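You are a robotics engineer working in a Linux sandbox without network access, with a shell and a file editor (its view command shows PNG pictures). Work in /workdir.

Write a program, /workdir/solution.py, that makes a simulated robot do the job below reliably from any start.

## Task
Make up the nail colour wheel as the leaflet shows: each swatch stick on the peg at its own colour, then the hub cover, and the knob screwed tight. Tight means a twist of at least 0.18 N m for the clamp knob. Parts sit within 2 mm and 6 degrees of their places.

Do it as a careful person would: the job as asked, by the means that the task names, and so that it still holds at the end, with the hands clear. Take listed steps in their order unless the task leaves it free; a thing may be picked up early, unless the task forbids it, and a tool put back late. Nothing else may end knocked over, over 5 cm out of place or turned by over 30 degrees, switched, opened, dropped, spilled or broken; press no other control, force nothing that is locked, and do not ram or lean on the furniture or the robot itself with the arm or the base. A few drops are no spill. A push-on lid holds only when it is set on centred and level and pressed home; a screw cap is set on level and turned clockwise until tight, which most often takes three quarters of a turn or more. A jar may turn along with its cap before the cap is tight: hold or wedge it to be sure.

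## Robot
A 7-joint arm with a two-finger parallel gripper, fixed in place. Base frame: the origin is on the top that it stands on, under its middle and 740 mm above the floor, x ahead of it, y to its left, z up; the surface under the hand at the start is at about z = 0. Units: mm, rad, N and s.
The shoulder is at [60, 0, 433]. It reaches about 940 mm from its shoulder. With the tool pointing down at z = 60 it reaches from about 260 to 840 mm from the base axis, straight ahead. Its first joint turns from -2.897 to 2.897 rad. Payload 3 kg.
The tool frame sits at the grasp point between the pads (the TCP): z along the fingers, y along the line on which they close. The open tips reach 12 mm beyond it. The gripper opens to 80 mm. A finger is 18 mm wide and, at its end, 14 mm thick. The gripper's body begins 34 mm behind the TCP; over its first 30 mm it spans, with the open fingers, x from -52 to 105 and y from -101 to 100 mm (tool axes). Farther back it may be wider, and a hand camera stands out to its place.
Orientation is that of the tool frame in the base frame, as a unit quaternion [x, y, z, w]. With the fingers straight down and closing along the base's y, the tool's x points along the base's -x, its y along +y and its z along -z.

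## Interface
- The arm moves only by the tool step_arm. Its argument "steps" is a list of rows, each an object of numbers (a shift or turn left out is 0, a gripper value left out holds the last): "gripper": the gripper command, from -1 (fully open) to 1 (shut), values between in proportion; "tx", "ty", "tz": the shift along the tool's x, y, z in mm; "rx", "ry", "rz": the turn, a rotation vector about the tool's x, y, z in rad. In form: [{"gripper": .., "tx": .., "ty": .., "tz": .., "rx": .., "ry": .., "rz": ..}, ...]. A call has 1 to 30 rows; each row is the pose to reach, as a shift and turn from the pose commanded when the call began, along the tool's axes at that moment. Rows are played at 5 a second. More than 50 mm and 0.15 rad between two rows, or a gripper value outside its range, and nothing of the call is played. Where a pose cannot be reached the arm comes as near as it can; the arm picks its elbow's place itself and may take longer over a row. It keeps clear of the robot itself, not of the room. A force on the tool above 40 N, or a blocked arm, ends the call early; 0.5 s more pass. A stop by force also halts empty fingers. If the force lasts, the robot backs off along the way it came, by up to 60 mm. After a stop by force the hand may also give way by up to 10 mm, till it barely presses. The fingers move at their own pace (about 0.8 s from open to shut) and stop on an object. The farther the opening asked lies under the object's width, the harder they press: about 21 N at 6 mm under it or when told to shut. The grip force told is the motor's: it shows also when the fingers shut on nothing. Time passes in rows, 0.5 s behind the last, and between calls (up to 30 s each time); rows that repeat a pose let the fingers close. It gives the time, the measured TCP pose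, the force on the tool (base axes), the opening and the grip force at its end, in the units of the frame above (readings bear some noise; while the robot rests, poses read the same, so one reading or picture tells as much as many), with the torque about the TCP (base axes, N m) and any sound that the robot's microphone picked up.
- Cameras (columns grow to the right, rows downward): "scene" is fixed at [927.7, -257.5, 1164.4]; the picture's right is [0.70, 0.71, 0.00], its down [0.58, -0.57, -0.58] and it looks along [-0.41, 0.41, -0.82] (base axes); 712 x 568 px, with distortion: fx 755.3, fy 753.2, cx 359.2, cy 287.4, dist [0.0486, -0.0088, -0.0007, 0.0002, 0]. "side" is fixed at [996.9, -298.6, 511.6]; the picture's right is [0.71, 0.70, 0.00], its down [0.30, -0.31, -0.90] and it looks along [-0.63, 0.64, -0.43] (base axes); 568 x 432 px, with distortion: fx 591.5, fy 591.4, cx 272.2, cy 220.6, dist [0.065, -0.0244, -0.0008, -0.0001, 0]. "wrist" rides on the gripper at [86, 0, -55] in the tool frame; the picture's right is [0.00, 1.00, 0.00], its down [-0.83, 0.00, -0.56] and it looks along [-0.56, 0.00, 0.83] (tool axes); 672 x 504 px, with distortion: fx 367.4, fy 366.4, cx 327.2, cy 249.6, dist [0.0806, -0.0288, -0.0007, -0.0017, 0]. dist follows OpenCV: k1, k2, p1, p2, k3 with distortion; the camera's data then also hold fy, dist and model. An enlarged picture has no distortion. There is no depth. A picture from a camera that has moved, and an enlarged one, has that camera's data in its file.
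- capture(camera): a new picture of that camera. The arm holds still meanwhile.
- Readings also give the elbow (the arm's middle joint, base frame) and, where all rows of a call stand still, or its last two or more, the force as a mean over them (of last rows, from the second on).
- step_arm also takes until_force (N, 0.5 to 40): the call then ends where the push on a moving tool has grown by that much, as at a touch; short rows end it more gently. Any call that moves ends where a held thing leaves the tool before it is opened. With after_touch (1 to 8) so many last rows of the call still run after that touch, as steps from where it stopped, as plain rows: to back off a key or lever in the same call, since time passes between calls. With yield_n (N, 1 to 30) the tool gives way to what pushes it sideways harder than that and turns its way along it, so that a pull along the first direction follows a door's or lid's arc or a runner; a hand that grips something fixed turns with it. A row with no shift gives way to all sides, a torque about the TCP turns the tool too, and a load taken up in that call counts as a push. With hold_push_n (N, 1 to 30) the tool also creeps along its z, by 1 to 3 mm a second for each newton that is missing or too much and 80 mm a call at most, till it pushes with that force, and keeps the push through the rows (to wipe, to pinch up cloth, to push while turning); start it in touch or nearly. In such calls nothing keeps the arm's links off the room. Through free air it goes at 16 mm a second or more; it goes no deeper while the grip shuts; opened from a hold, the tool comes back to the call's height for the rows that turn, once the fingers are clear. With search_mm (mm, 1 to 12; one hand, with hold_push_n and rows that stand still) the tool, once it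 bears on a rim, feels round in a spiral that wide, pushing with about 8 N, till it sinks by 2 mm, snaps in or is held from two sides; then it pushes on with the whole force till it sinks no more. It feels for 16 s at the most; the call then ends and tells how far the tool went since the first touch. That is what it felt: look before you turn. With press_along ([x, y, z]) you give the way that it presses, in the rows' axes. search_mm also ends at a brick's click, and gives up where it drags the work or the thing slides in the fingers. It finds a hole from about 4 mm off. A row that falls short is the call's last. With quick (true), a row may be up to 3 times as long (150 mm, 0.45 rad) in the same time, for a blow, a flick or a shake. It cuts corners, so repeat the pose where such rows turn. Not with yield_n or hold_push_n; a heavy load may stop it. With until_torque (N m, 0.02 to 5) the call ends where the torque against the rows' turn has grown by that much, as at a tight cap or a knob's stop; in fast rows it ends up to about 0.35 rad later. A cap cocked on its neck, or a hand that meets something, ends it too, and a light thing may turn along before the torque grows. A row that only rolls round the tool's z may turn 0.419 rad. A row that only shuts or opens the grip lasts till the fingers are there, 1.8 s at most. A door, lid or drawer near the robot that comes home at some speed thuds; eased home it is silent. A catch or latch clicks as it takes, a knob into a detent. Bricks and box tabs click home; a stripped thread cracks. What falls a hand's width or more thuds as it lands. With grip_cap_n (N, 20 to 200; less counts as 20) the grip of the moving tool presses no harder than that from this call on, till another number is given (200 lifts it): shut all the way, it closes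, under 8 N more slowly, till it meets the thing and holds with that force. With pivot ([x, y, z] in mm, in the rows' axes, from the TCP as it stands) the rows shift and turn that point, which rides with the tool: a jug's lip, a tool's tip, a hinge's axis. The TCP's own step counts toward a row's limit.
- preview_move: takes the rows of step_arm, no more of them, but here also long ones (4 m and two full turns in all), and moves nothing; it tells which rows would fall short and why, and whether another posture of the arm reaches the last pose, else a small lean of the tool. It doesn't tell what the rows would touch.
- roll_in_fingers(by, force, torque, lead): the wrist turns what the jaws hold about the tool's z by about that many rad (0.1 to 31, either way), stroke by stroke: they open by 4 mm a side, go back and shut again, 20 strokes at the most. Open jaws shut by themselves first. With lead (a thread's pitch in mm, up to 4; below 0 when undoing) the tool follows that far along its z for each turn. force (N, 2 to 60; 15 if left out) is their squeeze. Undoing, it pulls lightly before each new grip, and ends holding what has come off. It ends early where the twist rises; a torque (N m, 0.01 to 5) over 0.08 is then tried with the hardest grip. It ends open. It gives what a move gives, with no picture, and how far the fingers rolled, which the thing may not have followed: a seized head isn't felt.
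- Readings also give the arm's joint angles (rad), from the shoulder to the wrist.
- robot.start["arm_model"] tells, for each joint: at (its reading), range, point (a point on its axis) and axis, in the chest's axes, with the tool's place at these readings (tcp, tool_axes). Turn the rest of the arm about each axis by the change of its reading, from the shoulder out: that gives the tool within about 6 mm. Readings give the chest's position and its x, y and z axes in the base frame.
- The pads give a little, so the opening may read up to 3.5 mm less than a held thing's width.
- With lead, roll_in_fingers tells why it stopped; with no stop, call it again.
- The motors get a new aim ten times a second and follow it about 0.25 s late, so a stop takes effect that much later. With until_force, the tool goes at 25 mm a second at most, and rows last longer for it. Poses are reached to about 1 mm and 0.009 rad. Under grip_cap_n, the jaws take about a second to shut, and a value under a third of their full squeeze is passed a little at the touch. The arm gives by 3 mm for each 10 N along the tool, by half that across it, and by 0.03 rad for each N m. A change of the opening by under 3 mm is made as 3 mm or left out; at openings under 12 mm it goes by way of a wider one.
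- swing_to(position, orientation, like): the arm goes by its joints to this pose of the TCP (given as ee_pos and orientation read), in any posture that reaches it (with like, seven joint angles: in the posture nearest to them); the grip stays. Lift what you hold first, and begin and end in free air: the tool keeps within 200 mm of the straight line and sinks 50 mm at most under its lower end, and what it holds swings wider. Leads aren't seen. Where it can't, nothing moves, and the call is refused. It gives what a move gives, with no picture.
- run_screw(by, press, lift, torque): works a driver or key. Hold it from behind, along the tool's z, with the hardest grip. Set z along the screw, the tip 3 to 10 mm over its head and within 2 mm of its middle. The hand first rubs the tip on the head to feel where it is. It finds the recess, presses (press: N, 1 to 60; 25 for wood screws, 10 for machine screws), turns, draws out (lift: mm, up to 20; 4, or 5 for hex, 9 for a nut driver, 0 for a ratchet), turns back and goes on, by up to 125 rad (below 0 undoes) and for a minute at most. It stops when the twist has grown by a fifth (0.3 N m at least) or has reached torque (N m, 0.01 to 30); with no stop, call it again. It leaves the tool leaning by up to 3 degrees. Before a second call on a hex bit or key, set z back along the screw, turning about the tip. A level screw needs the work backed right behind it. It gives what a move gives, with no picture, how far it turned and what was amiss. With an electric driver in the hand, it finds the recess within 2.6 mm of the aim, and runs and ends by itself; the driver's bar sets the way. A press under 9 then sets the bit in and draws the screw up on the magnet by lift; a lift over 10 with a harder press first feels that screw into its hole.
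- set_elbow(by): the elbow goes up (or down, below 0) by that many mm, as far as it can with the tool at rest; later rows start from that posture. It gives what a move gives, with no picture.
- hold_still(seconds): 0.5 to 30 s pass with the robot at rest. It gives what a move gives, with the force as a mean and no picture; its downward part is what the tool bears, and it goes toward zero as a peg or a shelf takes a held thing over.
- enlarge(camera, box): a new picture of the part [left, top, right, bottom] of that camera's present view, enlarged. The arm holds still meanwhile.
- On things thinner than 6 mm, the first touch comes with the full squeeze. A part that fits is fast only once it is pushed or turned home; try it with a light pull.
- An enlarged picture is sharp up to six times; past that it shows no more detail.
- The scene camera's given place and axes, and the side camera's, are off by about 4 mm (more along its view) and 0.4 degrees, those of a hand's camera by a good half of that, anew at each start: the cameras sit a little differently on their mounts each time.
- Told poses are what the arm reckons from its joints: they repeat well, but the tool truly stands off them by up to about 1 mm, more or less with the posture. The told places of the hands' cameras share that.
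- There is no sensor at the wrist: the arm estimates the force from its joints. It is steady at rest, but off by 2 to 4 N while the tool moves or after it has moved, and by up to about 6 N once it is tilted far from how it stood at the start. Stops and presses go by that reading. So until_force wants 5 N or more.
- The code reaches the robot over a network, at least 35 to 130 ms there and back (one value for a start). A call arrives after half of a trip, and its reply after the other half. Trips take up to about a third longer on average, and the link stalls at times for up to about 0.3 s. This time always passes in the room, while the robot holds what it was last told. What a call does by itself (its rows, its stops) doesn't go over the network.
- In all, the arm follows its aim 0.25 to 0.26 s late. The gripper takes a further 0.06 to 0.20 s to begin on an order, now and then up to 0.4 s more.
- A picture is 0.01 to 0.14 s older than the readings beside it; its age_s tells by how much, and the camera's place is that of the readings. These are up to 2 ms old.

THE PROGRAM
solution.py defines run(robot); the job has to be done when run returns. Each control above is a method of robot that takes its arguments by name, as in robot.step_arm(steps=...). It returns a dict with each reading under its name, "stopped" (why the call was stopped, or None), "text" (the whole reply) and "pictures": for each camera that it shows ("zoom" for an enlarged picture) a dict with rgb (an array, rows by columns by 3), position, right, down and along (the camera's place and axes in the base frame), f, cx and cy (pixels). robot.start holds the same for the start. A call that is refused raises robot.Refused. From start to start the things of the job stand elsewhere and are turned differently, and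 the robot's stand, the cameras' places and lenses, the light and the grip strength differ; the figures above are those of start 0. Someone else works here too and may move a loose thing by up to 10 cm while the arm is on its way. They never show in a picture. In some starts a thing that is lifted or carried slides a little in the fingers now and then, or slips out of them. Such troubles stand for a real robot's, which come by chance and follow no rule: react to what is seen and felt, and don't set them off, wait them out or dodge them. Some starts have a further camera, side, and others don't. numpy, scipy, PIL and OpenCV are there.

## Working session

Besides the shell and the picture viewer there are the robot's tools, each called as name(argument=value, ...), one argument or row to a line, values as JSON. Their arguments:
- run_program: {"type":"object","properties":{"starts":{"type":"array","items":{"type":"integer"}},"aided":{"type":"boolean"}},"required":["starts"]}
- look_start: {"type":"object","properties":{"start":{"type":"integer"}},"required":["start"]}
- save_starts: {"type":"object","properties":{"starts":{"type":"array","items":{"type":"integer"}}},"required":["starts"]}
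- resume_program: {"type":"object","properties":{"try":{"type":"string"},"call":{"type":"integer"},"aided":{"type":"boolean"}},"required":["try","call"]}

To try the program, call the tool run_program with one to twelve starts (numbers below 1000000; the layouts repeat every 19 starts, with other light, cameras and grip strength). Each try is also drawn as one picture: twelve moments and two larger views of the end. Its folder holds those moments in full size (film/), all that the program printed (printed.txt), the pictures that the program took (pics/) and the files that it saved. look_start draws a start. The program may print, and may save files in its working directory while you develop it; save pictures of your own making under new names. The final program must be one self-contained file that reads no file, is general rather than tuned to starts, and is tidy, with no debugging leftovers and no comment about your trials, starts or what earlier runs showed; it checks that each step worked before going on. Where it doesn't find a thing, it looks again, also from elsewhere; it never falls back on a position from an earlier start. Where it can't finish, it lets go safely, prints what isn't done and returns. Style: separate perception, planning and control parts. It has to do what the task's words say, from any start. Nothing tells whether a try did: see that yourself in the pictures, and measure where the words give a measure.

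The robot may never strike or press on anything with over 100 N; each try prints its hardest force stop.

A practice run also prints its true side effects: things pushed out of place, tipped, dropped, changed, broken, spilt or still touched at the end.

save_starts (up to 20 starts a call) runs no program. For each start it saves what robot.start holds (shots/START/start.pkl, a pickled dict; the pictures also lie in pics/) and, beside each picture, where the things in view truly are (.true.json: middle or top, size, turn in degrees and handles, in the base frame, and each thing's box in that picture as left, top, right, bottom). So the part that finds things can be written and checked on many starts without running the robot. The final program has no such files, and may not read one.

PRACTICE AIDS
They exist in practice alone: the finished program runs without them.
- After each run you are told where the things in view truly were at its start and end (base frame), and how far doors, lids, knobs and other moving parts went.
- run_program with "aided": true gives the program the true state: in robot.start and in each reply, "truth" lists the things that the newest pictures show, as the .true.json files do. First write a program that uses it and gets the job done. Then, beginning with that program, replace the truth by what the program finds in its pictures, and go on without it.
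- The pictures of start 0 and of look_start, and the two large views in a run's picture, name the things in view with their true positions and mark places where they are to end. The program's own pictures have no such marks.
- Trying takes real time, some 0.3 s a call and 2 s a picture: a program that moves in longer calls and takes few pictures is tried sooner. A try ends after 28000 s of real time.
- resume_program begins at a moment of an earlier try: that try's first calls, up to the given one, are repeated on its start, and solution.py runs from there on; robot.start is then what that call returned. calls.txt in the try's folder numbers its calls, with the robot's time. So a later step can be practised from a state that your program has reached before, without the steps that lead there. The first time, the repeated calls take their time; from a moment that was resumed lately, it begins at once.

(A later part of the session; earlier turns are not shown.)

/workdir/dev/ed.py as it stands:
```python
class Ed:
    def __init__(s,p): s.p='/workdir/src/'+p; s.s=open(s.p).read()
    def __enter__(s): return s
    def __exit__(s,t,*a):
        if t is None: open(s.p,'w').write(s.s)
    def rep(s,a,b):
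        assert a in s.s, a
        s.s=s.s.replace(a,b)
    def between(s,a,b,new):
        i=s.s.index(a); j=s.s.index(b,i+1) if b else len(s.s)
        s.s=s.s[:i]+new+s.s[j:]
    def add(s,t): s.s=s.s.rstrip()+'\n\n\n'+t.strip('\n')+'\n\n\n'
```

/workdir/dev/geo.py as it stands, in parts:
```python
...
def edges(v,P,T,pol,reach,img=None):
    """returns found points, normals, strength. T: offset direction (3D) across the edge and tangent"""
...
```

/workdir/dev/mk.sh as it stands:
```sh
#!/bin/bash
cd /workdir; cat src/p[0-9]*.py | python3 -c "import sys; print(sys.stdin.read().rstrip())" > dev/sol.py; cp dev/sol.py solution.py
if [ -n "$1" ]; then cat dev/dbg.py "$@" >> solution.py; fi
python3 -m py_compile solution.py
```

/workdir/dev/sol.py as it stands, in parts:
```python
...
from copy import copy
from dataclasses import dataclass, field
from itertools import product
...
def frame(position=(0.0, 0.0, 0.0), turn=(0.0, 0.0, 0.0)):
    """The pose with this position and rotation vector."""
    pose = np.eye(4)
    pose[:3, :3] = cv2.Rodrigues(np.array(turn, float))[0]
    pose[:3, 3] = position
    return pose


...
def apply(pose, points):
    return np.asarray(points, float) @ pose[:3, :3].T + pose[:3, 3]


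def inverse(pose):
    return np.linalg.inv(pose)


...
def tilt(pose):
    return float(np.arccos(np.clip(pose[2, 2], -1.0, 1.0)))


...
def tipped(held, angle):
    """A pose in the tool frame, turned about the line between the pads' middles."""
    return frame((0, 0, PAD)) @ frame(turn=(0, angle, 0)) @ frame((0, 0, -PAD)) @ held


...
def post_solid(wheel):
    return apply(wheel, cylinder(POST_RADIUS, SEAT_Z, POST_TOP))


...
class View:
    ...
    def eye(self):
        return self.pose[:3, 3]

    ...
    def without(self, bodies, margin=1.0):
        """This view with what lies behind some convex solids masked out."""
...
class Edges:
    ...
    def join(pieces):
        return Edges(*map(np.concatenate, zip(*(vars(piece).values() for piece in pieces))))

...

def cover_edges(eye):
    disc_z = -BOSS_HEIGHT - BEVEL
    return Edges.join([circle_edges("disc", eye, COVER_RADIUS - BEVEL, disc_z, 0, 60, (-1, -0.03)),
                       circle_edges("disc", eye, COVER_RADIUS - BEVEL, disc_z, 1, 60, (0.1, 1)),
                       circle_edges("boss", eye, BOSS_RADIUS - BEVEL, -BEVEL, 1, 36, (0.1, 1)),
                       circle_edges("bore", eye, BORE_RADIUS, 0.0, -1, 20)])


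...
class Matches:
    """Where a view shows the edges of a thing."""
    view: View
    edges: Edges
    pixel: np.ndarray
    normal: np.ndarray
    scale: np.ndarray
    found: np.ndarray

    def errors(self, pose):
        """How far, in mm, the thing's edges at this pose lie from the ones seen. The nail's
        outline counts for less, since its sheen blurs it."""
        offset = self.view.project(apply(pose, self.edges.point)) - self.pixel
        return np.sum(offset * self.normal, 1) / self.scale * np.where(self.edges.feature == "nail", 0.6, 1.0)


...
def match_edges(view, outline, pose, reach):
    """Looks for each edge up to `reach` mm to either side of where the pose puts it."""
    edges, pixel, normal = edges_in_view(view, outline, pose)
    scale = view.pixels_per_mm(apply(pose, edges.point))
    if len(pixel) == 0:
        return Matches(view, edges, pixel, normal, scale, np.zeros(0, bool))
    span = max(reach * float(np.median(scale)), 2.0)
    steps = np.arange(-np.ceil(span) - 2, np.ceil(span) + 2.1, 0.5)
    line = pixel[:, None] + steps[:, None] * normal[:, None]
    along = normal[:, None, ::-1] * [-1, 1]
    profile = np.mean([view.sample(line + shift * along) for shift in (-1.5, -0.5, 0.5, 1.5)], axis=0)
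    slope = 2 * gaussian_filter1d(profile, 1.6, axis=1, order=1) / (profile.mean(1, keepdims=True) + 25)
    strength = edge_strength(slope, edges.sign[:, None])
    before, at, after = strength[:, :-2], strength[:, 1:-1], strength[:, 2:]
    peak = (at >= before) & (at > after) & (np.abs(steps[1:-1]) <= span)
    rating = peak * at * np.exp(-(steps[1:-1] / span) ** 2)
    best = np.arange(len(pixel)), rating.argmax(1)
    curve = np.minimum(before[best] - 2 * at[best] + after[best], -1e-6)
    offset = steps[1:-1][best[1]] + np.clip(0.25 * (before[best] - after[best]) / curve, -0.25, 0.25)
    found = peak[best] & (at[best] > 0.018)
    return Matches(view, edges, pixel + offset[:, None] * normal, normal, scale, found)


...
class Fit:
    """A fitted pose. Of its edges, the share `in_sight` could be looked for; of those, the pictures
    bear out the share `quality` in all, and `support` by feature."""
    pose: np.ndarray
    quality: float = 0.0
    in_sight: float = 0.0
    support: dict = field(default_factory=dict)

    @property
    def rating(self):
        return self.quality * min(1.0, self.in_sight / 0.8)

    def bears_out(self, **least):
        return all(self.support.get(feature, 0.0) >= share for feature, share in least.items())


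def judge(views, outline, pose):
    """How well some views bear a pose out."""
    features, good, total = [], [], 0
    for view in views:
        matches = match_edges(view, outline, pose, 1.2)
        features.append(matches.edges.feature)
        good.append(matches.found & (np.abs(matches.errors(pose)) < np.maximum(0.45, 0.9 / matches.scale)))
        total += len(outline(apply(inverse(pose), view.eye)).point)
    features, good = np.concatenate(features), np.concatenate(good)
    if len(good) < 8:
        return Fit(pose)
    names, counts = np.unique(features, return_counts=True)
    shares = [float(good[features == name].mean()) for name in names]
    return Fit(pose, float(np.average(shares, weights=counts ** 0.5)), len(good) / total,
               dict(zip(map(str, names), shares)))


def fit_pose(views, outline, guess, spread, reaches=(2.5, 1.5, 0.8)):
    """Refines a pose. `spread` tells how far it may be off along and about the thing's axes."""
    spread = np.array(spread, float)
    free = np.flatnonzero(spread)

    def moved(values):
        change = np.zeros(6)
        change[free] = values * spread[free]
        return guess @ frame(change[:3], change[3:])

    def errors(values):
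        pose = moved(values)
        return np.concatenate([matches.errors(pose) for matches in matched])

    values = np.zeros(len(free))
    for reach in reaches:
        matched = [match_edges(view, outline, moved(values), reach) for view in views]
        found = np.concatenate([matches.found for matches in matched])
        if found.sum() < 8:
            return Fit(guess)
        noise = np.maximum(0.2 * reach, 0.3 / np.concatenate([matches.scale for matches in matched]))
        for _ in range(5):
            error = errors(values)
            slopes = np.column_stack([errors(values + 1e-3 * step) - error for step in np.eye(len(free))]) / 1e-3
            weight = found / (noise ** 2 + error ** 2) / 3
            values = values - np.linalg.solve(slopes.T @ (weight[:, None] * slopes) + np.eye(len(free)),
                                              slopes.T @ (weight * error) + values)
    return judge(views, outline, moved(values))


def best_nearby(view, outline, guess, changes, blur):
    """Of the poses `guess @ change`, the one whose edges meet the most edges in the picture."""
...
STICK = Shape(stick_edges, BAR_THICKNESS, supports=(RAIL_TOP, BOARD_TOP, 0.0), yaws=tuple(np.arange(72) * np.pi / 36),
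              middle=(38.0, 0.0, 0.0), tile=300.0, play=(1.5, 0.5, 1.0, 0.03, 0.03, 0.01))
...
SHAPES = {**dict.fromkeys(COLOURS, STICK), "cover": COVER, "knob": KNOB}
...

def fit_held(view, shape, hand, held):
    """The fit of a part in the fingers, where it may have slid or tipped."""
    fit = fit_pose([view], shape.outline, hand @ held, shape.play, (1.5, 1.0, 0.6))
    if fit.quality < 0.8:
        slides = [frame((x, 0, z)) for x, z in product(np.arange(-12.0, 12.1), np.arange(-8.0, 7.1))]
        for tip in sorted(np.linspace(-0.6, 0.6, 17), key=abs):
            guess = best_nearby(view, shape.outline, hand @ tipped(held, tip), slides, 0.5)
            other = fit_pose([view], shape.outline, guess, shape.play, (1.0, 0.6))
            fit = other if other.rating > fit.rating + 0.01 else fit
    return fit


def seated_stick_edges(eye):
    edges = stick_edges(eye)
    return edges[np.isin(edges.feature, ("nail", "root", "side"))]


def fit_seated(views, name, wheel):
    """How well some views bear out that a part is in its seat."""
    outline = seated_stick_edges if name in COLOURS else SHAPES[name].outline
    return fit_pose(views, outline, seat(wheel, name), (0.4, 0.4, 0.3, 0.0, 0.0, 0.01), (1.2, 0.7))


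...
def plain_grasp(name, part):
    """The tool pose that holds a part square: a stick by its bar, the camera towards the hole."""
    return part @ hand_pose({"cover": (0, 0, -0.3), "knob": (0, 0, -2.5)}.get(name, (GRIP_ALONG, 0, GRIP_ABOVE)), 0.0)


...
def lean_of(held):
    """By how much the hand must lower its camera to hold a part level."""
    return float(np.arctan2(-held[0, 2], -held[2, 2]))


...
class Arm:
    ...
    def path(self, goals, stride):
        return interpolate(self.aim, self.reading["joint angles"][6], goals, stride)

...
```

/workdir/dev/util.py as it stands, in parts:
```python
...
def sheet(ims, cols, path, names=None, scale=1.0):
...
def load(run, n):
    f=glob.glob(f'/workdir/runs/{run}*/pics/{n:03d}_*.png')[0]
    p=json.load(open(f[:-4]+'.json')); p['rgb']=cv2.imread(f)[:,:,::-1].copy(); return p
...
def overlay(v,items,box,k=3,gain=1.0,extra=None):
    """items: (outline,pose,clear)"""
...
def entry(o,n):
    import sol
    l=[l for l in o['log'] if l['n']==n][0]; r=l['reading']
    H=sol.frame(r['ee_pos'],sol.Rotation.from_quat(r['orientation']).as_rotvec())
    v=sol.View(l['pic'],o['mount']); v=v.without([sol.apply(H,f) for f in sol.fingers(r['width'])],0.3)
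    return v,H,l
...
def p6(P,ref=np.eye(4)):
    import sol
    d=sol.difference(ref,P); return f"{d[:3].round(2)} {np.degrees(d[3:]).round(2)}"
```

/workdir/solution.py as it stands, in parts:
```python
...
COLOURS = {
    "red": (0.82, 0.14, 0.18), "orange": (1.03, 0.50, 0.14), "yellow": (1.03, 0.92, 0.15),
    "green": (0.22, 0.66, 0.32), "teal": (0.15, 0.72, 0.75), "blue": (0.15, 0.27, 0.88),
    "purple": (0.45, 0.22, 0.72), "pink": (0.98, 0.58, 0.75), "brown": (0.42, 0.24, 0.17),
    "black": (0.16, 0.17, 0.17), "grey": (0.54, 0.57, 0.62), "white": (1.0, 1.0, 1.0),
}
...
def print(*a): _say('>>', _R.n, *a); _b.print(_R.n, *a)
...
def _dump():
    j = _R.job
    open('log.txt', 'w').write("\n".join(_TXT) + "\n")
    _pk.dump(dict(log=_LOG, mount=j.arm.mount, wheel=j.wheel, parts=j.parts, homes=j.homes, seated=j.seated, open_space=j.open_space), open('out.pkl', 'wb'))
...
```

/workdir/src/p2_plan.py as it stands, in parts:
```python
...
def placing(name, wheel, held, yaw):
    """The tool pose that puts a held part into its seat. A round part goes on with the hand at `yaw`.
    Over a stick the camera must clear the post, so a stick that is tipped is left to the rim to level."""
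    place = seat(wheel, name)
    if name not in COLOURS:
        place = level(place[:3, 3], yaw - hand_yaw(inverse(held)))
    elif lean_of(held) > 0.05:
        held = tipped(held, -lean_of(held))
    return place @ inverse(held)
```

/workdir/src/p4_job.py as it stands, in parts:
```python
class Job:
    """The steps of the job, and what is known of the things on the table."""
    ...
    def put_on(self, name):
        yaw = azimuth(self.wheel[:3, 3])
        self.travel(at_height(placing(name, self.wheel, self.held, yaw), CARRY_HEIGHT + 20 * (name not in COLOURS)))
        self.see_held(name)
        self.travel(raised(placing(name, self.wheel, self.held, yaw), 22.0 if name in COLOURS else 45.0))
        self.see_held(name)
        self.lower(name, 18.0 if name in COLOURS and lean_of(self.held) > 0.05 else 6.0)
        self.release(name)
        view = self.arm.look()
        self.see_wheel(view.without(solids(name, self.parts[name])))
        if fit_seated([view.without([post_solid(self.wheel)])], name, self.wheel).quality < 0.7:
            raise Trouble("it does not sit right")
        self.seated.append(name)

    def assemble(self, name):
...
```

```bash
cd /workdir; grep -v "  pv " runs/013_start6/log.txt | cut -c1-215 | sed 's/the force on the tool changed by as much as was asked.*|/force/; s/it sank and bears again, or is held from two sides;/sank/' | head -90; grep "  pv " runs/013_start6/log.txt | sed -n '1,6p' | cut -c1-200
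```

```text
  6 fit_wheel_afar [415.3 283.2   2.5] [  0.4  -0.1 100.7] q=0.92 div:0.90 hub:1.00 rim:0.87
  10 fit_wheel_afar [412.6 280.8   2.5] [  0.3   0.3 100.7] q=0.93 div:0.91 hub:1.00 rim:0.88
  14 fit_wheel_afar [415.  277.8   2.6] [ -0.2   0.3 100.7] q=0.94 div:0.94 hub:1.00 rim:0.89
  18 fit_wheel_afar [417.9 280.3   2.2] [ -0.1  -0.3 100.7] q=0.92 div:0.91 hub:1.00 rim:0.84
>> 32 found 14 []
  grasp red [-25.  -0.   0.] 1.96
  63 identify red [229.  200.8  35.7] [-11.   -5.7  11.9] [ 0.  0. -0.]
  grasp red [  0.  -0. -10.] 2.17
  75 fit_held [ 0.8 -0.3 -0.5] [-0.4 -0.1 -0.2] q=0.91 end:0.80 hol:0.79 nai:1.00 roo:1.00 sid:1.00
  75 track_wheel [-0.2 -0.   0.1] [0. 0. 0.]
  77 fit_held [-0.4 -0.3  0.7] [0.2 0.2 0.1] q=1.00 end:1.00 hol:1.00 nai:1.00 roo:1.00 sid:1.00
  77 track_wheel [ 0.3  0.3 -0. ] [ 0.  0. -0.]
  83 track_wheel [-0.2 -0.   0. ] [0. 0. 0.]
  83 fit_seated red q=1.00 nai:1.00 roo:1.00 sid:1.00
  90 identify orange [623.2 321.2  35.9] [0.2 0.1 0.4] [0. 0. 0.]
  100 fit_held [ 0.3 -0.  -0.3] [0.3 0.1 0.2] q=0.95 end:0.80 hol:1.00 nai:0.89 roo:1.00 sid:1.00
  100 track_wheel [ 0.3  0.1 -0. ] [ 0.  0. -0.]
  102 fit_held [ 0.1  0.2 -0. ] [-0.1 -0.1 -0.3] q=1.00 end:1.00 hol:1.00 nai:1.00 roo:1.00 sid:1.00
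  102 track_wheel [ 0.1  0.1 -0. ] [ 0.  0. -0.]
  108 track_wheel [-0.3 -0.1  0.1] [0. 0. 0.]
  108 fit_seated orange q=1.00 nai:1.00 roo:1.00 sid:1.00
  115 identify yellow [248.4 312.8  35. ] [-1.   0.4  0.6] [ 0.   0.  -0.1]
  125 fit_held [1.7 0.2 0.4] [ 0.  -0.1 -0. ] q=0.91 end:1.00 hol:0.86 nai:0.78 roo:1.00 sid:1.00
  125 track_wheel [ 0.4 -0.4 -0.1] [0. 0. 0.]
  127 fit_held [-0.3  0.  -0.1] [ 0.2 -0.1  0.1] q=0.98 end:1.00 hol:1.00 nai:0.89 roo:1.00 sid:1.00
  127 track_wheel [-0.1 -0.  -0.3] [ 0.  0. -0.]
  133 track_wheel [-0.1  0.3  0.3] [0. 0. 0.]
  133 fit_seated yellow q=1.00 nai:1.00 roo:1.00 sid:1.00
  grasp green [ -5. -10.   0.] 2.05
  167 identify green [222.2 163.2  35.4] [-0.8 -0.8  0.9] [ 0.   0.  -0.2]
  grasp green [ -0. -10.  -0.] 2.07
  195 fit_held [0.7 0.9 0.5] [ 0.  -0.   0.1] q=1.00 end:1.00 hol:1.00 nai:1.00 roo:1.00 sid:1.00
  195 track_wheel [ 0.3 -0.1 -0.3] [0. 0. 0.]
  197 fit_held [ 0.  -0.4  0.3] [ 0.1 -0.  -0.1] q=1.00 end:1.00 hol:1.00 nai:1.00 roo:1.00 sid:1.00
  197 track_wheel [-0.3 -0.3  0.2] [ 0.  0. -0.]
   [200 218s step_arm] [474.3, 290.8, 32.8] F=[-1.6, 0.2, 0.9] T=[-0.04, -0.28, -0.03] w=9.1 row 5: sank the commanded pose is now the measured one  | 
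>> 201 green: it did not go down into its seat
  203 fit_held [-0.3 -0.  -0.4] [ 0.2 -0.3 -0. ] q=1.00 end:1.00 hol:1.00 nai:1.00 roo:1.00 sid:1.00
  203 track_wheel [-0.8  0.1 -0.2] [ 0.   0.  -0.5]
  205 fit_held [0.2 0.3 0.1] [ 0.1 -0.1 -0.1] q=1.00 end:1.00 hol:1.00 nai:1.00 roo:1.00 sid:1.00
  205 track_wheel [ 0.2 -0.1  0.2] [ 0.  0. -0.]
   [208 231s step_arm] [474.6, 290.0, 32.7] F=[-2.4, 1.8, 1.1] T=[0.0, -0.28, -0.07] w=9.1 row 5: sank the commanded pose is now the measured one  | 
>> 209 green: it did not go down into its seat
  211 fit_held [ 0.  -0.2 -0.2] [ 0.1 -0.7  0.1] q=1.00 end:1.00 hol:1.00 nai:1.00 roo:1.00 sid:1.00
  211 track_wheel [-0.4 -0.2  0. ] [ 0.   0.  -0.3]
  213 fit_held [-0.2  0.  -0.2] [-0.  0. -0.] q=1.00 end:1.00 hol:1.00 nai:1.00 roo:1.00 sid:1.00
  213 track_wheel [-0.   0.  -0.3] [0. 0. 0.]
   [216 245s step_arm] [475.4, 288.5, 32.4] F=[-0.9, -3.2, 2.6] T=[-0.03, -0.11, -0.07] w=9.1 row 5: sank the commanded pose is now the measured one  | 
>> 217 green: it did not go down into its seat
  219 fit_held [ 0.2  0.1 -0.2] [ 0.1 -0.4  0.1] q=1.00 end:1.00 hol:1.00 nai:1.00 roo:1.00 sid:1.00
  219 track_wheel [-0.8 -0.3  0.2] [ 0.   0.  -0.7]
  221 fit_held [ 0.2 -0.2  0.1] [-0.  -0.1 -0. ] q=1.00 end:1.00 hol:1.00 nai:1.00 roo:1.00 sid:1.00
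  221 track_wheel [-0.2 -0.3  0.1] [0. 0. 0.]
   [224 258s step_arm] [476.5, 288.2, 32.0] F=[-2.8, 2.2, -0.4] T=[-0.06, -0.33, 0.17] w=9.1 row 5: sank the commanded pose is now the measured one  | 
>> 225 green: it did not go down into its seat
  227 fit_held [-0.3  0.1 -0.2] [0.1 0.  0. ] q=1.00 end:1.00 hol:1.00 nai:1.00 roo:1.00 sid:1.00
  227 track_wheel [ 0.1  0.1 -0.2] [ 0.  0. -0.]
  229 fit_held [0.3 0.  0.2] [-0.1 -0.1 -0.1] q=1.00 end:1.00 hol:1.00 nai:1.00 roo:1.00 sid:1.00
  229 track_wheel [-0.  -0.3  0.1] [ 0.  0. -0.]
   [232 273s step_arm] [475.4, 284.0, 32.3] F=[-1.1, 1.6, 0.6] T=[-0.05, -0.2, 0.01] w=9.1 row 5: sank the commanded pose is now the measured one  | 
>> 233 green: it did not go down into its seat
   pv 38  row 9 (row 9: the arm would meet the robot's body; short by 33.0 mm and 0.0 rad; no clear posture reaches the last pose from here; it does with the tool
   pv 39  row 8 (row 8: the arm would meet the robot's body; short by 33.0 mm and 0.0 rad; no clear posture reaches the last pose from here; it does with the tool
   pv 40  row 9 (row 9: the arm would meet the robot's body; short by 33.0 mm and 0.0 rad; no clear posture reaches the last pose from here; it does with the tool
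   pv 41  row 8, 9 (row 8: the arm would meet the robot's body; short by 13.0 mm and 0.0 rad; no clear posture reaches the last pose from here; it does with the t
   pv 42  row 8 (row 8: the arm would meet the robot's body; short by 32.0 mm and 0.0 rad; no clear posture reaches the last pose from here; it does with the tool
   pv 43  row 8 (row 8: the arm would meet the robot's body; short by 33.0 mm and 0.0 rad; no clear posture reaches the last pose from here; it does with the tool
```

```bash
cd /workdir && cat > dev/resume.py <<'E'
"""usage: resume.py RUN N body.py : builds solution.py that restores the job's state as of picture N"""
import sys, pickle, glob, base64, subprocess
run, n, body = sys.argv[1], int(sys.argv[2]), sys.argv[3]
o = pickle.load(open(glob.glob(f'/workdir/runs/{run}*/out.pkl')[0], 'rb'))
l = [l for l in o['log'] if l['n'] >= n]
l = l[0] if l else dict(o, held=None)
st = dict(wheel=l['wheel'], held=l['held'], seated=l['seated'], parts=l['parts'], homes=o['homes'], open_space=o['open_space'], mount=o['mount'])
src = f'''
def _restore(robot):
    import base64
    st = _pk.loads(base64.b64decode({base64.b64encode(pickle.dumps(st))!r}))
    job = Job(robot); job.arm.mount = st.pop('mount'); vars(job).update(st); _R.n = {n}
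    if 'joint angles' not in job.arm.reading or 'ee_pos' not in job.arm.reading: raise SystemExit('no reading')
    return job
'''
open('/workdir/dev/_r.py', 'w').write(src)
subprocess.run(['/workdir/dev/mk.sh', 'dev/_r.py', body])
E
cat > dev/x_rest.py <<'E'

def run(robot):
    job = _restore(robot)
    try:
        for name in [*COLOURS, 'cover']:
            if name not in job.seated: job.assemble(name)
        print('done')
    finally:
        _dump()
E
cat > dev/lg.sh <<'E'
#!/bin/bash
grep -v "  pv " /workdir/runs/$1*/log.txt | sed 's/the force on the tool changed by as much as was asked.*|/force/; s/it sank and bears again, or is held from two sides;/sank/; s/the commanded pose is now the measured one//' | cut -c1-${2:-200}
E
chmod +x dev/lg.sh
sed -i 's/elif lean_of(held) > 0.05:/elif lean_of(held) > 0.3:/' src/p2_plan.py; sed -i 's/lean_of(self.held) > 0.05/lean_of(self.held) > 0.3/' src/p4_job.py
python3 dev/resume.py 013_start6 194 dev/x_rest.py; sed -n 192,196p runs/013_start6/calls.txt
```

```text
192 200.6 s set_elbow
193 205.4 s step_arm
194 206.9 s step_arm
195 207.0 s capture
196 208.6 s step_arm
```

resume_program(
  try="013_start6",
  call=194,
  aided=true,
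)

```text
start 6: the program crashed; ended at 593 s after 234 calls; force stops 0; side effects: none; picture: runs/014_start6/film.png
truly, at the start (base frame, mm): colour wheel base middle [415.0, 280.0, 30.0], turned 11.0 degrees; swatch stick middle [190.0, 207.0, 34.0], turned 170.0 degrees; swatch stick middle [661.0, 312.0, 34.0], turned -12.0 degrees; swatch stick middle [210.0, 319.0, 34.0], turned 170.0 degrees; swatch stick middle [184.0, 170.0, 34.0], turned 170.0 degrees; swatch stick middle [677.0, 387.0, 34.0], turned -12.0 degrees; swatch stick middle [644.0, 238.0, 34.0], turned -12.0 degrees; swatch stick middle [203.0, 282.0, 34.0], turned 170.0 degrees; swatch stick middle [636.0, 201.0, 34.0], turned -12.0 degrees; swatch stick middle [216.0, 357.0, 34.0], turned 170.0 degrees; swatch stick middle [669.0, 349.0, 34.0], turned -12.0 degrees; swatch stick middle [197.0, 244.0, 34.0], turned 170.0 degrees; swatch stick middle [653.0, 275.0, 34.0], turned -12.0 degrees; hub cover middle [87.0, 283.0, 31.0], turned 170.0 degrees; clamp knob middle [765.0, 250.0, 31.0], turned 168.0 degrees
truly, at the end (base frame, mm): colour wheel base middle [415.0, 280.0, 30.0], turned 11.0 degrees; swatch stick middle [401.0, 349.0, 24.0], turned 101.0 degrees; swatch stick middle [438.0, 346.0, 24.0], turned 71.0 degrees; swatch stick middle [467.0, 326.0, 24.0], turned 41.0 degrees; swatch stick middle [483.0, 294.0, 24.0], turned 11.0 degrees; swatch stick middle [481.0, 258.0, 24.0], turned -19.0 degrees; swatch stick middle [461.0, 228.0, 24.0], turned -49.0 degrees; swatch stick middle [428.0, 212.0, 24.0], turned -79.0 degrees; swatch stick middle [392.0, 214.0, 24.0], turned -109.0 degrees; swatch stick middle [362.0, 234.0, 24.0], turned -139.0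 degrees; swatch stick middle [345.0, 267.0, 26.0], turned -167.0 degrees; swatch stick middle [197.0, 244.0, 34.0], turned 170.0 degrees; swatch stick middle [653.0, 275.0, 34.0], turned -12.0 degrees; hub cover middle [87.0, 283.0, 31.0], turned 170.0 degrees; clamp knob middle [765.0, 250.0, 31.0], turned 168.0 degrees; colour wheel parts board middle [148.0, 272.0, 16.0], turned -10.0 degrees
357 black: it does not sit right
362 black: it was not where it had been
384 black: it was not where it had been
406 black: it was not where it had been
428 black: it was not where it had been
Traceback (most recent call last):
  File "solution.py", line 1183, in run
    if name not in job.seated: job.assemble(name)
                               ~~~~~~~~~~~~^^^^^^
  File "solution.py", line 1114, in assemble
    raise Trouble(f"{name} could not be put on")
<run_path>.Trouble: black could not be put on
```

```bash
cd /workdir; dev/lg.sh 014_start6 | sed -n '1,7p'; dev/lg.sh 014_start6 | grep -E "step_arm|seated|>>|grasp" | head -20; dev/lg.sh 014_start6 | grep -A14 "identify black" | head -14
cd dev; python3 - <<'E'
import pickle, numpy as np, cv2, sol
from util import *
o=pickle.load(open('../runs/014_start6/out.pkl','rb'))
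ns=[l['n'] for l in o['log']]
ims=[];names=[]
for n in [ns[1]]+[x for x in ns if 345<x<364][-5:]:
    v,H,l=entry(o,n)
    ims.append(np.clip(v.image[84:504,120:540],0,255).astype(np.uint8)); names.append(n)
sheet(ims,3,'a.png',names)
E
```

```text
  196 fit_held [0.7 0.5 0.4] [ 0.  -0.1 -0.1] q=1.00 end:1.00 hol:1.00 nai:1.00 roo:1.00 sid:1.00
  196 track_wheel [ 0.1 -0.  -0. ] [ 0.  0. -0.]
  198 fit_held [-0.4  0.2 -0. ] [-0.   0.1 -0. ] q=1.00 hol:1.00 nai:1.00 roo:1.00 sid:1.00
  198 track_wheel [ 0.1  0.  -0.3] [0. 0. 0.]
  204 track_wheel [-0.1 -0.1  0.1] [0.  0.  0.1]
  204 fit_seated green q=0.95 nai:0.87 roo:1.00 sid:1.00
  211 identify teal [639.4 395.6  35.7] [-0.6 -0.   1. ] [ 0.   0.  -0.3]
  204 fit_seated green q=0.95 nai:0.87 roo:1.00 sid:1.00
  227 fit_seated teal q=1.00 nai:1.00 roo:1.00 sid:1.00
   [246 265s step_arm] [454.2, 234.8, 44.9] F=[-1.7, 1.0, -1.6] T=[0.01, -0.17, 0.09] w=8.7 row 3: force 
   [247 269s step_arm] [453.0, 236.2, 35.9] F=[-1.5, 0.5, 0.3] T=[0.05, -0.21, 0.04] w=8.7 row 5: sank   | 
  251 fit_seated blue q=0.98 nai:0.96 roo:1.00 sid:1.00
   [274 310s step_arm] [426.3, 221.4, 36.6] F=[-1.8, 1.7, 1.2] T=[0.02, -0.16, 0.08] w=9.1 row 3: force 
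   [275 313s step_arm] [426.1, 221.2, 30.1] F=[-1.2, 1.0, -1.9] T=[-0.02, -0.12, 0.11] w=9.1 row 5: sank   | 
  279 fit_seated purple q=0.97 nai:0.91 roo:1.00 sid:1.00
  305 fit_seated pink q=1.00 nai:1.00 roo:1.00 sid:1.00
  330 fit_seated brown q=1.00 nai:1.00 roo:1.00 sid:1.00
  357 fit_seated black q=0.60 nai:0.26 roo:1.00 sid:0.74
>> 357 black: it does not sit right
>> 362 black: it was not where it had been
>> 384 black: it was not where it had been
>> 406 black: it was not where it had been
>> 428 black: it was not where it had been
  338 identify black [631.5 358.2  35. ] [-0.2 -0.   0.1] [0.  0.  0.2]
  349 fit_held [-8.6 -0.5  8.8] [-0.3 12.9  0. ] q=0.63 end:0.40 hol:0.93 nai:0.88 roo:1.00 sid:0.00
  349 track_wheel [0.2 0.1 0.3] [ 0.  0. -0.]
  351 fit_held [ 7.1  0.4 -5.7] [ 0.5  4.6 -0.1] q=0.82 hol:0.93 nai:0.75 roo:0.60 sid:0.88
  351 track_wheel [-0.2 -0.4 -0.4] [0. 0. 0.]
  357 track_wheel [0.1 0.4 0.3] [ 0.  0. -0.]
  357 fit_seated black q=0.60 nai:0.26 roo:1.00 sid:0.74
>> 357 black: it does not sit right
  362 identify black None
>> 362 black: it was not where it had been
  384 identify black None
>> 384 black: it was not where it had been
  406 identify black None
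>> 406 black: it was not where it had been
```

View /workdir/dev/a.png

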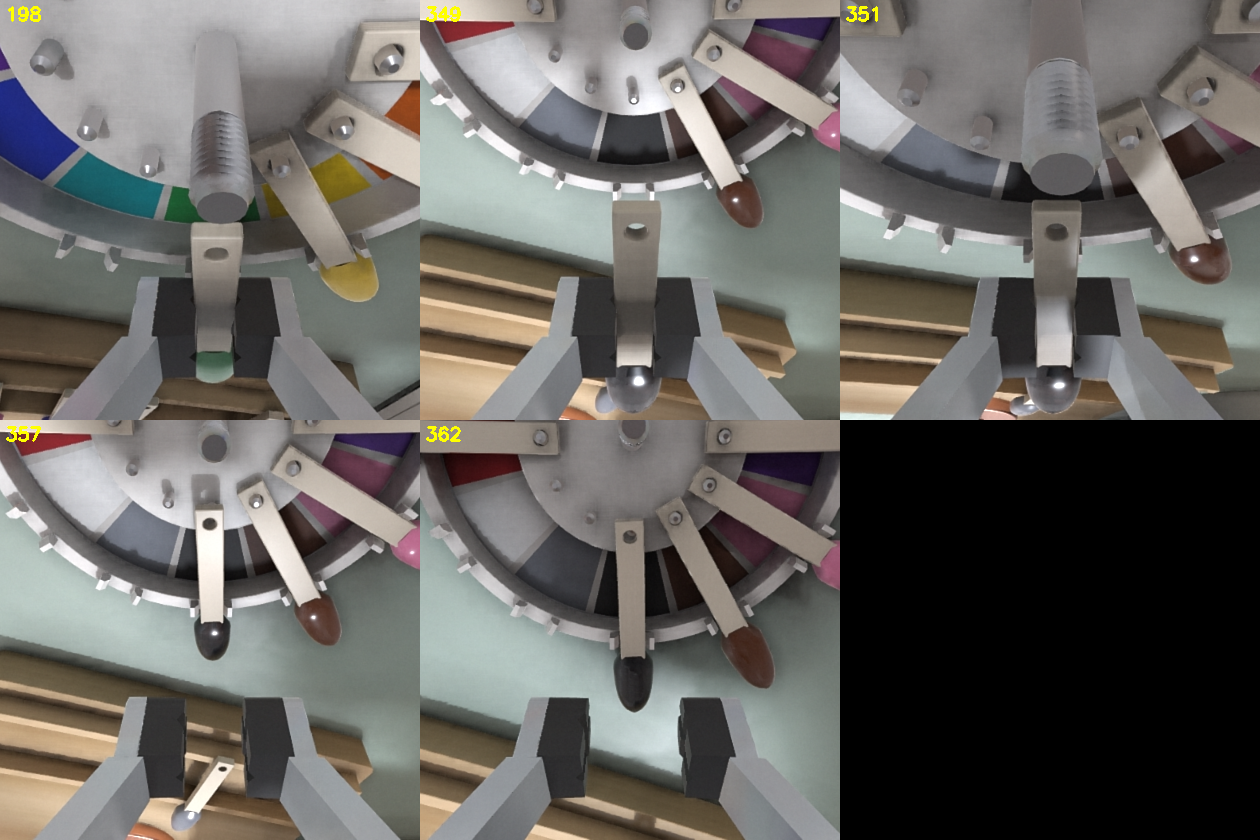

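```bash
cd /workdir && dev/lg.sh 014_start6 | grep -E "fit_held" | cut -c1-110 | sed -n '5,8p'; cd dev; cat > t_c.py <<'E'
import pickle, numpy as np, cv2, sol, time
from sol import *
from util import *
o=pickle.load(open('../runs/014_start6/out.pkl','rb'))
ims=[]
nominal=inverse(plain_grasp('red',np.eye(4)))
S=lambda f: " ".join(f"{k[:3]}:{v:.2f}" for k,v in f.support.items())
for l in o['log']:
    if l['held'] is None: continue
    v,H,l=entry(o,l['n'])
    t=min([t for t in l['truth'] if 'stick' in t['name']],key=lambda t:np.linalg.norm(t['centre']-H[:3,3]))
    print(l['n'],l['reading']['width'],apply(inverse(H),t['centre']).round(1),t['tilt'],'prior',apply(l['held'],(38.6,0,-0.5)).round(1),round(np.degrees(lean_of(l['held'])),1))
    if l['n'] in(349,351,241,243):
        f=fit_pose([v],stick_edges,H@l['held'],STICK.play,(1.5,1,0.6)); print('    ',p6(f.pose,H@l['held']),S(f))
        ims.append(overlay(v,[(stick_edges,f.pose,None)],(265,250,405,504),3,1.1))
sheet(ims,4,'a.png')
E
python3 t_c.py
```

```text
  242 fit_held [-1.4  0.8  0. ] [ 0.1 12.9 -0. ] q=0.98 end:1.00 hol:1.00 nai:0.88 roo:1.00 sid:1.00
  244 fit_held [-0.1  0.4  0.2] [ 0.1  0.1 -0.2] q=0.97 hol:1.00 nai:0.88 roo:1.00 sid:1.00
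  270 fit_held [-0.9  0.8  0.4] [-0.1  0.3  0. ] q=0.97 end:0.80 hol:1.00 nai:1.00 roo:1.00 sid:1.00
  272 fit_held [ 0.3  0.1 -0.2] [-0.4  0.  -0.5] q=1.00 end:1.00 hol:1.00 nai:1.00 roo:1.00 sid:1.00
196 9.1 [-10.2  -0.3   7.1] 0 prior [-9.6  0.   6.6] 10.1
198 9.1 [-10.3  -0.1   6.8] 0 prior [-10.4   0.5   6.3] 10.0
219 9.1 [-9.7  0.2  4.9] 0 prior [-9.7  0.   4.5] -0.1
221 9.1 [-10.   -0.4   5.6] 0 prior [-10.5   0.8   4.7] -0.3
242 8.7 [-9.7  0.2  9.1] 3 prior [-9.3  0.   4.5] -0.0
244 8.7 [-9.8  0.2  8.6] 10 prior [-6.8  0.8 13.1] 12.9
270 9.1 [-10.2   0.2   6. ] 0 prior [-9.9  0.   4.5] 0.0
272 9.1 [-10.2  -0.3   5.7] 1 prior [-8.9  0.9  4.3] 0.3
297 9.1 [-8.7  0.2  5.7] 0 prior [-9.2  0.   5. ] -0.2
299 9.1 [-9.1 -0.   6.1] 0 prior [-8.2  0.4  5. ] -0.4
322 9.1 [-10.5  -0.2   5.3] 0 prior [-10.1   0.    4.5] -0.1
324 9.1 [-10.9   0.1   4.7] 0 prior [-9.9  0.1  4. ] -0.3
349 9.1 [-9.1 -0.4  5.2] 0 prior [-9.3  0.   4.6] -0.1
     [-0.25 -0.41  0.27] [ 0.16 -0.12  0.21] end:0.00 hol:0.86 nai:1.00 roo:1.00 sid:0.00
351 9.1 [-9.5  0.3  4.7] 13 prior [ 0.4 -0.5  4.5] 12.8
     [ 1.08  0.4  -0.64] [-0.09 -0.11  0.12] end:1.00 hol:0.79 nai:0.75 roo:1.00 sid:0.30
```

View /workdir/dev/a.png

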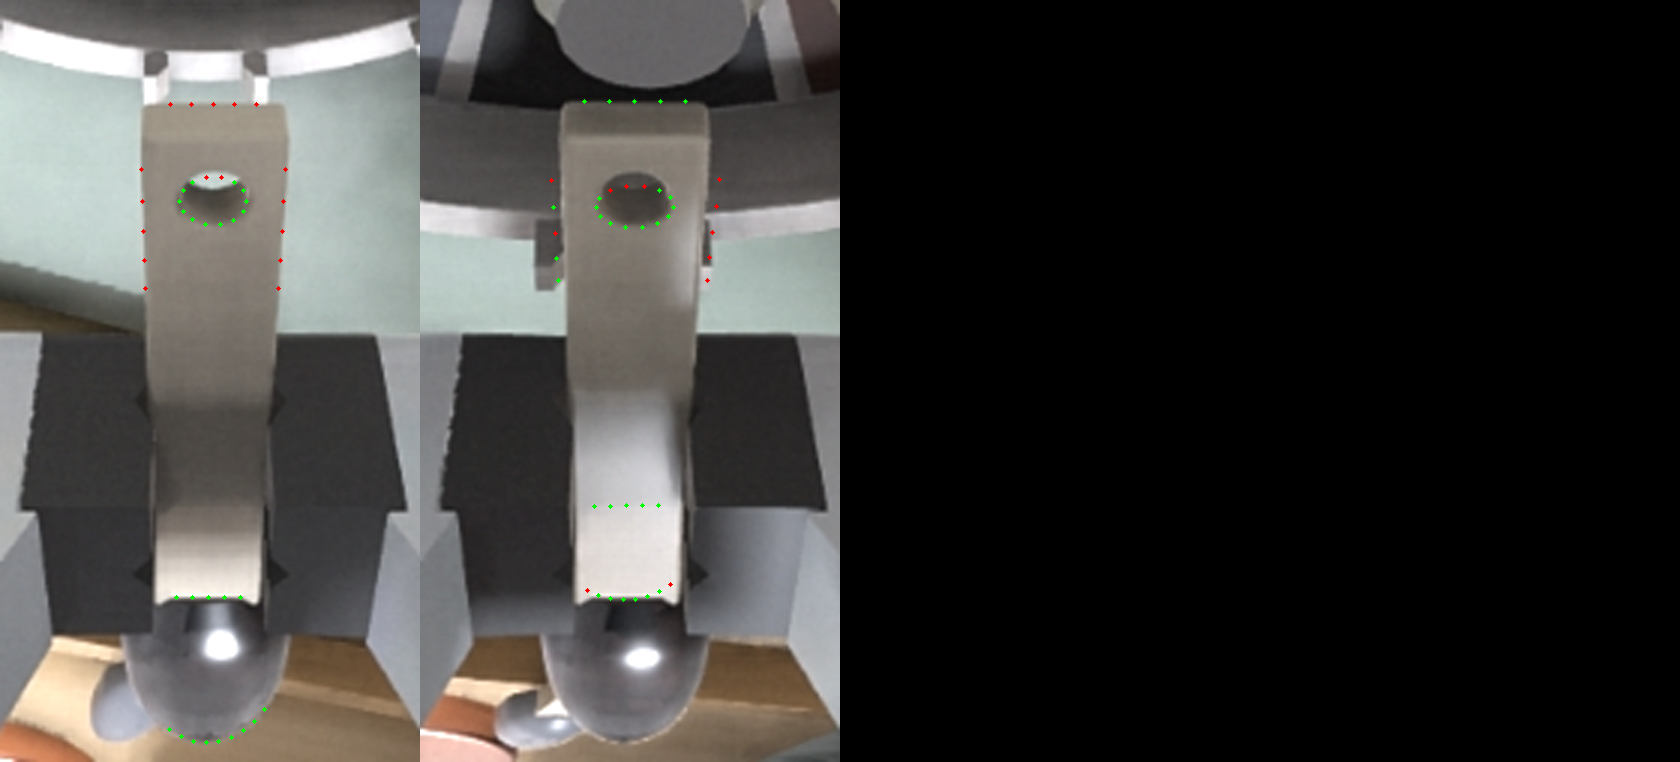

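```bash
cd /workdir && python3 - <<'E'
import sys; sys.path.insert(0,'dev')
from ed import Ed
with Ed('p1_see.py') as e:
    e.rep('''    scale: np.ndarray
    found: np.ndarray

''','''    scale: np.ndarray
    strength: np.ndarray

    @property
    def found(self):
        return self.strength > 0.018

''')
    e.rep('scale, np.zeros(0, bool))','scale, np.zeros(0))')
    e.rep('''    found = peak[best] & (at[best] > 0.018)
''','')
    e.rep('normal, scale, found)','normal, scale, peak[best] * at[best])')
    e.rep('''    bear out the share `quality` in all, and `support` by feature."""''','''    bear out the share `quality` in all, and `support` by feature. `evidence` grows with the number
    and the contrast of the edges borne out."""''')
    e.rep('''    in_sight: float = 0.0
''','''    in_sight: float = 0.0
    evidence: float = 0.0
''')
    e.between('    features, good, total = [], [], 0','def fit_pose(','''    features, strength, total = [], [], 0
    for view in views:
        matches = match_edges(view, outline, pose, 1.2)
        good = matches.found & (np.abs(matches.errors(pose)) < np.maximum(0.45, 0.9 / matches.scale))
        features.append(matches.edges.feature)
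        strength.append(good * matches.strength)
        total += len(outline(apply(inverse(pose), view.eye)).point)
    features, strength = np.concatenate(features), np.concatenate(strength)
    if len(features) < 8:
        return Fit(pose)
    names, counts = np.unique(features, return_counts=True)
    shares = [float(np.mean(strength[features == name] > 0)) for name in names]
    clarity = [np.mean((strength / (strength + 0.08))[features == name]) for name in names]
    return Fit(pose, float(np.average(shares, weights=counts ** 0.5)), len(features) / total,
               float(clarity @ counts ** 0.5), dict(zip(map(str, names), shares)))


''')
    e.rep('''def cover_edges(eye):''','''def unsigned(outline):
    """The outline of a thing that may be brighter or darker than what is behind it."""
    return lambda eye: replace(edges := outline(eye), sign=0 * edges.sign)


def cover_edges(eye):''')
    e.between('def fit_held(','def seated_stick_edges','''def fit_held(view, shape, hand, held):
    """The fit of a part in the fingers, where it may have slid or tipped."""
    outline = unsigned(shape.outline)
    fits = [fit_pose([view], outline, hand @ held, shape.play, (1.5, 1.0, 0.6))]
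    slides = [frame((x, 0, z)) for x, z in product(np.arange(-12.0, 12.1), np.arange(-9.0, 6.1))]
    for tip in np.linspace(-0.5, 0.5, 21):
        guess = best_nearby(view, outline, hand @ tipped(held, tip), slides, 0.5)
        fits.append(fit_pose([view], outline, guess, shape.play, (1.0, 0.6)))
    best = max(fits, key=lambda fit: fit.evidence)
    return fits[0] if fits[0].evidence > 0.93 * best.evidence else best


''')
    e.rep('outline = seated_stick_edges if name in COLOURS else SHAPES[name].outline','outline = unsigned(seated_stick_edges if name in COLOURS else SHAPES[name].outline)')
with Ed('p0_head.py') as e:
    e.rep('import dataclass, field','import dataclass, field, replace')
E
dev/mk.sh; cd dev; cat > t_held.py <<'E'
import pickle, numpy as np, cv2, sol, time, sys, glob
from sol import *
from util import *
nominal=inverse(plain_grasp('red',np.eye(4)))
S=lambda f: " ".join(f"{k[:3]}:{v:.1f}" for k,v in f.support.items())
for run in sys.argv[1:]:
  o=pickle.load(open(glob.glob(f'../runs/{run}*/out.pkl')[0],'rb')); cnt=0; errs=[]
  for l in o['log']:
    if not 7<l['reading']['width']<11: continue
    v,H,l=entry(o,l['n'])
    t=min([t for t in l['truth'] if 'stick' in t['name']],key=lambda t:np.linalg.norm(t['centre']-H[:3,3]))
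    f=fit_held(v.without([post_solid(l.get('wheel',o['wheel']))]),STICK,H,nominal)
    e=apply(inverse(H),apply(f.pose,(38.6,0,-0.5)))-apply(inverse(H),t['centre']); cnt+=1; errs.append(e)
    if np.abs(e).max()>1.5 or abs(np.degrees(tilt(f.pose))-t['tilt'])>1.5 or f.quality<0.85: print(run,l['n'],e.round(1),round(np.degrees(tilt(f.pose)),1),t['tilt'],round(f.quality,2),round(f.evidence,1),S(f))
  print(run,cnt,np.mean(errs,0).round(2),np.std(errs,0).round(2))
E
time python3 t_held.py 011 013 014
```

```text
011 119 [-1.8 -0.2  0.6] 0.9 0 1.0 11.3 end:1.0 hol:1.0 nai:1.0 roo:1.0 sid:1.0
011 281 [ 0.8 -0.  -1.4] 0.5 0 0.84 9.1 end:0.0 hol:1.0 nai:1.0 roo:1.0 sid:1.0
011 21 [-0.04  0.19 -0.68] [0.75 0.36 0.44]
013 125 [-4.   0.   1.3] 2.1 0 0.92 8.4 end:1.0 hol:0.8 nai:0.9 roo:1.0 sid:1.0
013 195 [ 3.1  0.3 -2.5] 10.9 10 1.0 9.6 end:1.0 hol:1.0 nai:1.0 roo:1.0 sid:1.0
013 197 [ 1.6 -0.3 -2.6] 10.7 10 1.0 10.7 end:1.0 hol:1.0 nai:1.0 roo:1.0 sid:1.0
013 203 [-2.7  0.5  1.1] 9.1 10 0.92 8.9 end:1.0 hol:0.9 nai:1.0 roo:1.0 sid:0.7
013 205 [ 2.5  0.4 -3.1] 10.9 10 1.0 11.0 end:1.0 hol:1.0 nai:1.0 roo:1.0 sid:1.0
013 211 [-1.6  0.5 -0.8] 9.1 9 1.0 9.6 end:1.0 hol:1.0 nai:1.0 roo:1.0 sid:1.0
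013 16 [-0.4   0.26 -0.84] [1.71 0.4  1.17]
014 196 [ 2.6  0.8 -2.6] 0.8 0 1.0 10.6 end:1.0 hol:1.0 nai:1.0 roo:1.0 sid:1.0
014 198 [ 4.   0.6 -2.8] 1.2 0 0.96 8.6 hol:1.0 nai:1.0 roo:1.0 sid:0.8
014 244 [ 7.3  0.4 -5.5] 6.9 10 0.8 7.3 hol:0.8 nai:1.0 roo:1.0 sid:0.5
014 270 [ 1.2  0.6 -1.7] 0.4 0 1.0 9.8 end:1.0 hol:1.0 nai:1.0 roo:1.0 sid:1.0
014 324 [ 1.6  0.  -0.7] 0.4 0 0.91 10.4 end:1.0 hol:1.0 nai:0.6 roo:1.0 sid:1.0
014 14 [ 1.48  0.52 -1.58] [1.97 0.35 1.3 ]
real	0m12.983s
user	0m12.652s
sys	0m0.516s
```

```bash
cd /workdir && python3 - <<'E'
import sys; sys.path.insert(0,'dev')
from ed import Ed
with Ed('p1_see.py') as e:
    e.between('def fit_held(','def seated_stick_edges','''def fit_held(view, shape, hand, held):
    """The fit of a part in the fingers, where it may have slid down or tipped."""
    outline = unsigned(shape.outline)
    slips = [inverse(held) @ tipped(frame((0, 0, slide)) @ held, tip)
             for slide, tip in product(np.arange(-3.0, 9.0, 0.5), np.arange(-0.5, 0.5, 0.02))]
    stayed, slipped = (fit_pose([view], outline, guess, shape.play, (1.5, 1.0, 0.6))
                       for guess in (hand @ held, best_nearby(view, outline, hand @ held, slips, 0.6)))
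    return stayed if stayed.evidence > 0.93 * slipped.evidence else slipped


''')
E
dev/mk.sh; cd dev; sed -i "s/f=fit_held(\(.*\),STICK,H,nominal)/f=fit_held(\1,STICK,H,tipped(nominal,0.175*(l['n']<240 and l['n']>190 and run=='013' or run=='014' and l['n']<200)))/" t_held.py; time python3 t_held.py 011 013 014
```

```text
011 61 [ 1.7 -0.   5.2] 10.1 1 0.83 8.9 end:1.0 hol:0.7 nai:0.6 roo:1.0 sid:1.0
011 87 [1.5 0.6 3.8] 15.4 8 0.92 8.9 end:1.0 hol:1.0 nai:0.8 roo:0.8 sid:1.0
011 92 [1.6 0.4 4.6] 16.2 9 0.86 8.7 end:1.0 hol:0.9 nai:0.7 roo:0.8 sid:1.0
011 281 [ 0.8 -0.  -1.4] 0.5 0 0.84 9.1 end:0.0 hol:1.0 nai:1.0 roo:1.0 sid:1.0
011 21 [ 0.43  0.19 -0.11] [0.65 0.35 1.93]
013 125 [1.5 0.  4.7] 10.6 0 0.83 7.3 end:0.8 hol:0.9 nai:0.7 roo:0.8 sid:1.0
013 16 [-0.15  0.28 -0.58] [0.55 0.41 1.42]
014 270 [ 1.2  0.6 -1.7] 0.4 0 1.0 9.8 end:1.0 hol:1.0 nai:1.0 roo:1.0 sid:1.0
014 297 [ 1.  -0.   6.3] 10.0 0 0.71 7.2 end:0.8 hol:0.9 nai:0.5 roo:0.4 sid:0.9
014 324 [ 1.6  0.  -0.7] 0.4 0 0.91 10.4 end:1.0 hol:1.0 nai:0.6 roo:1.0 sid:1.0
014 14 [ 0.66  0.54 -0.49] [0.64 0.38 1.93]
real	0m3.794s
user	0m3.780s
sys	0m0.181s
```

```bash
cd /workdir && python3 - <<'E'
import sys; sys.path.insert(0,'dev')
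from ed import Ed
with Ed('p1_see.py') as e:
    e.between('def fit_held(','def seated_stick_edges','''def fit_held(view, shape, hand, held):
    """The fit of a part in the fingers, where it may have slid down or tipped."""
    outline = unsigned(shape.outline)
    slides = [frame((0, 0, z)) for z in np.arange(-9.0, 4.0, 0.5)]
    guesses = [best_nearby(view, outline, hand @ tipped(held, tip), slides, 0.5) for tip in np.linspace(-0.5, 0.5, 29)]
    stayed, *slipped = (fit_pose([view], outline, guess, shape.play, (1.5, 1.0, 0.6)) for guess in [hand @ held, *guesses])
    best = max(slipped, key=lambda fit: fit.evidence)
    return stayed if stayed.evidence > 0.93 * best.evidence else best


''')
E
dev/mk.sh; cd dev; time python3 t_held.py 011 013 014
```

```text
011 281 [ 0.8 -0.  -1.4] 0.5 0 0.84 9.1 end:0.0 hol:1.0 nai:1.0 roo:1.0 sid:1.0
011 21 [ 0.19  0.19 -0.84] [0.46 0.37 0.25]
013 16 [-0.24  0.28 -0.96] [0.36 0.41 0.42]
014 270 [ 1.2  0.6 -1.7] 0.4 0 1.0 9.8 end:1.0 hol:1.0 nai:1.0 roo:1.0 sid:1.0
014 324 [ 1.6  0.  -0.7] 0.4 0 0.91 10.4 end:1.0 hol:1.0 nai:0.6 roo:1.0 sid:1.0
014 14 [ 0.47  0.56 -0.89] [0.69 0.37 0.44]
real	0m20.376s
user	0m19.650s
sys	0m0.912s
```

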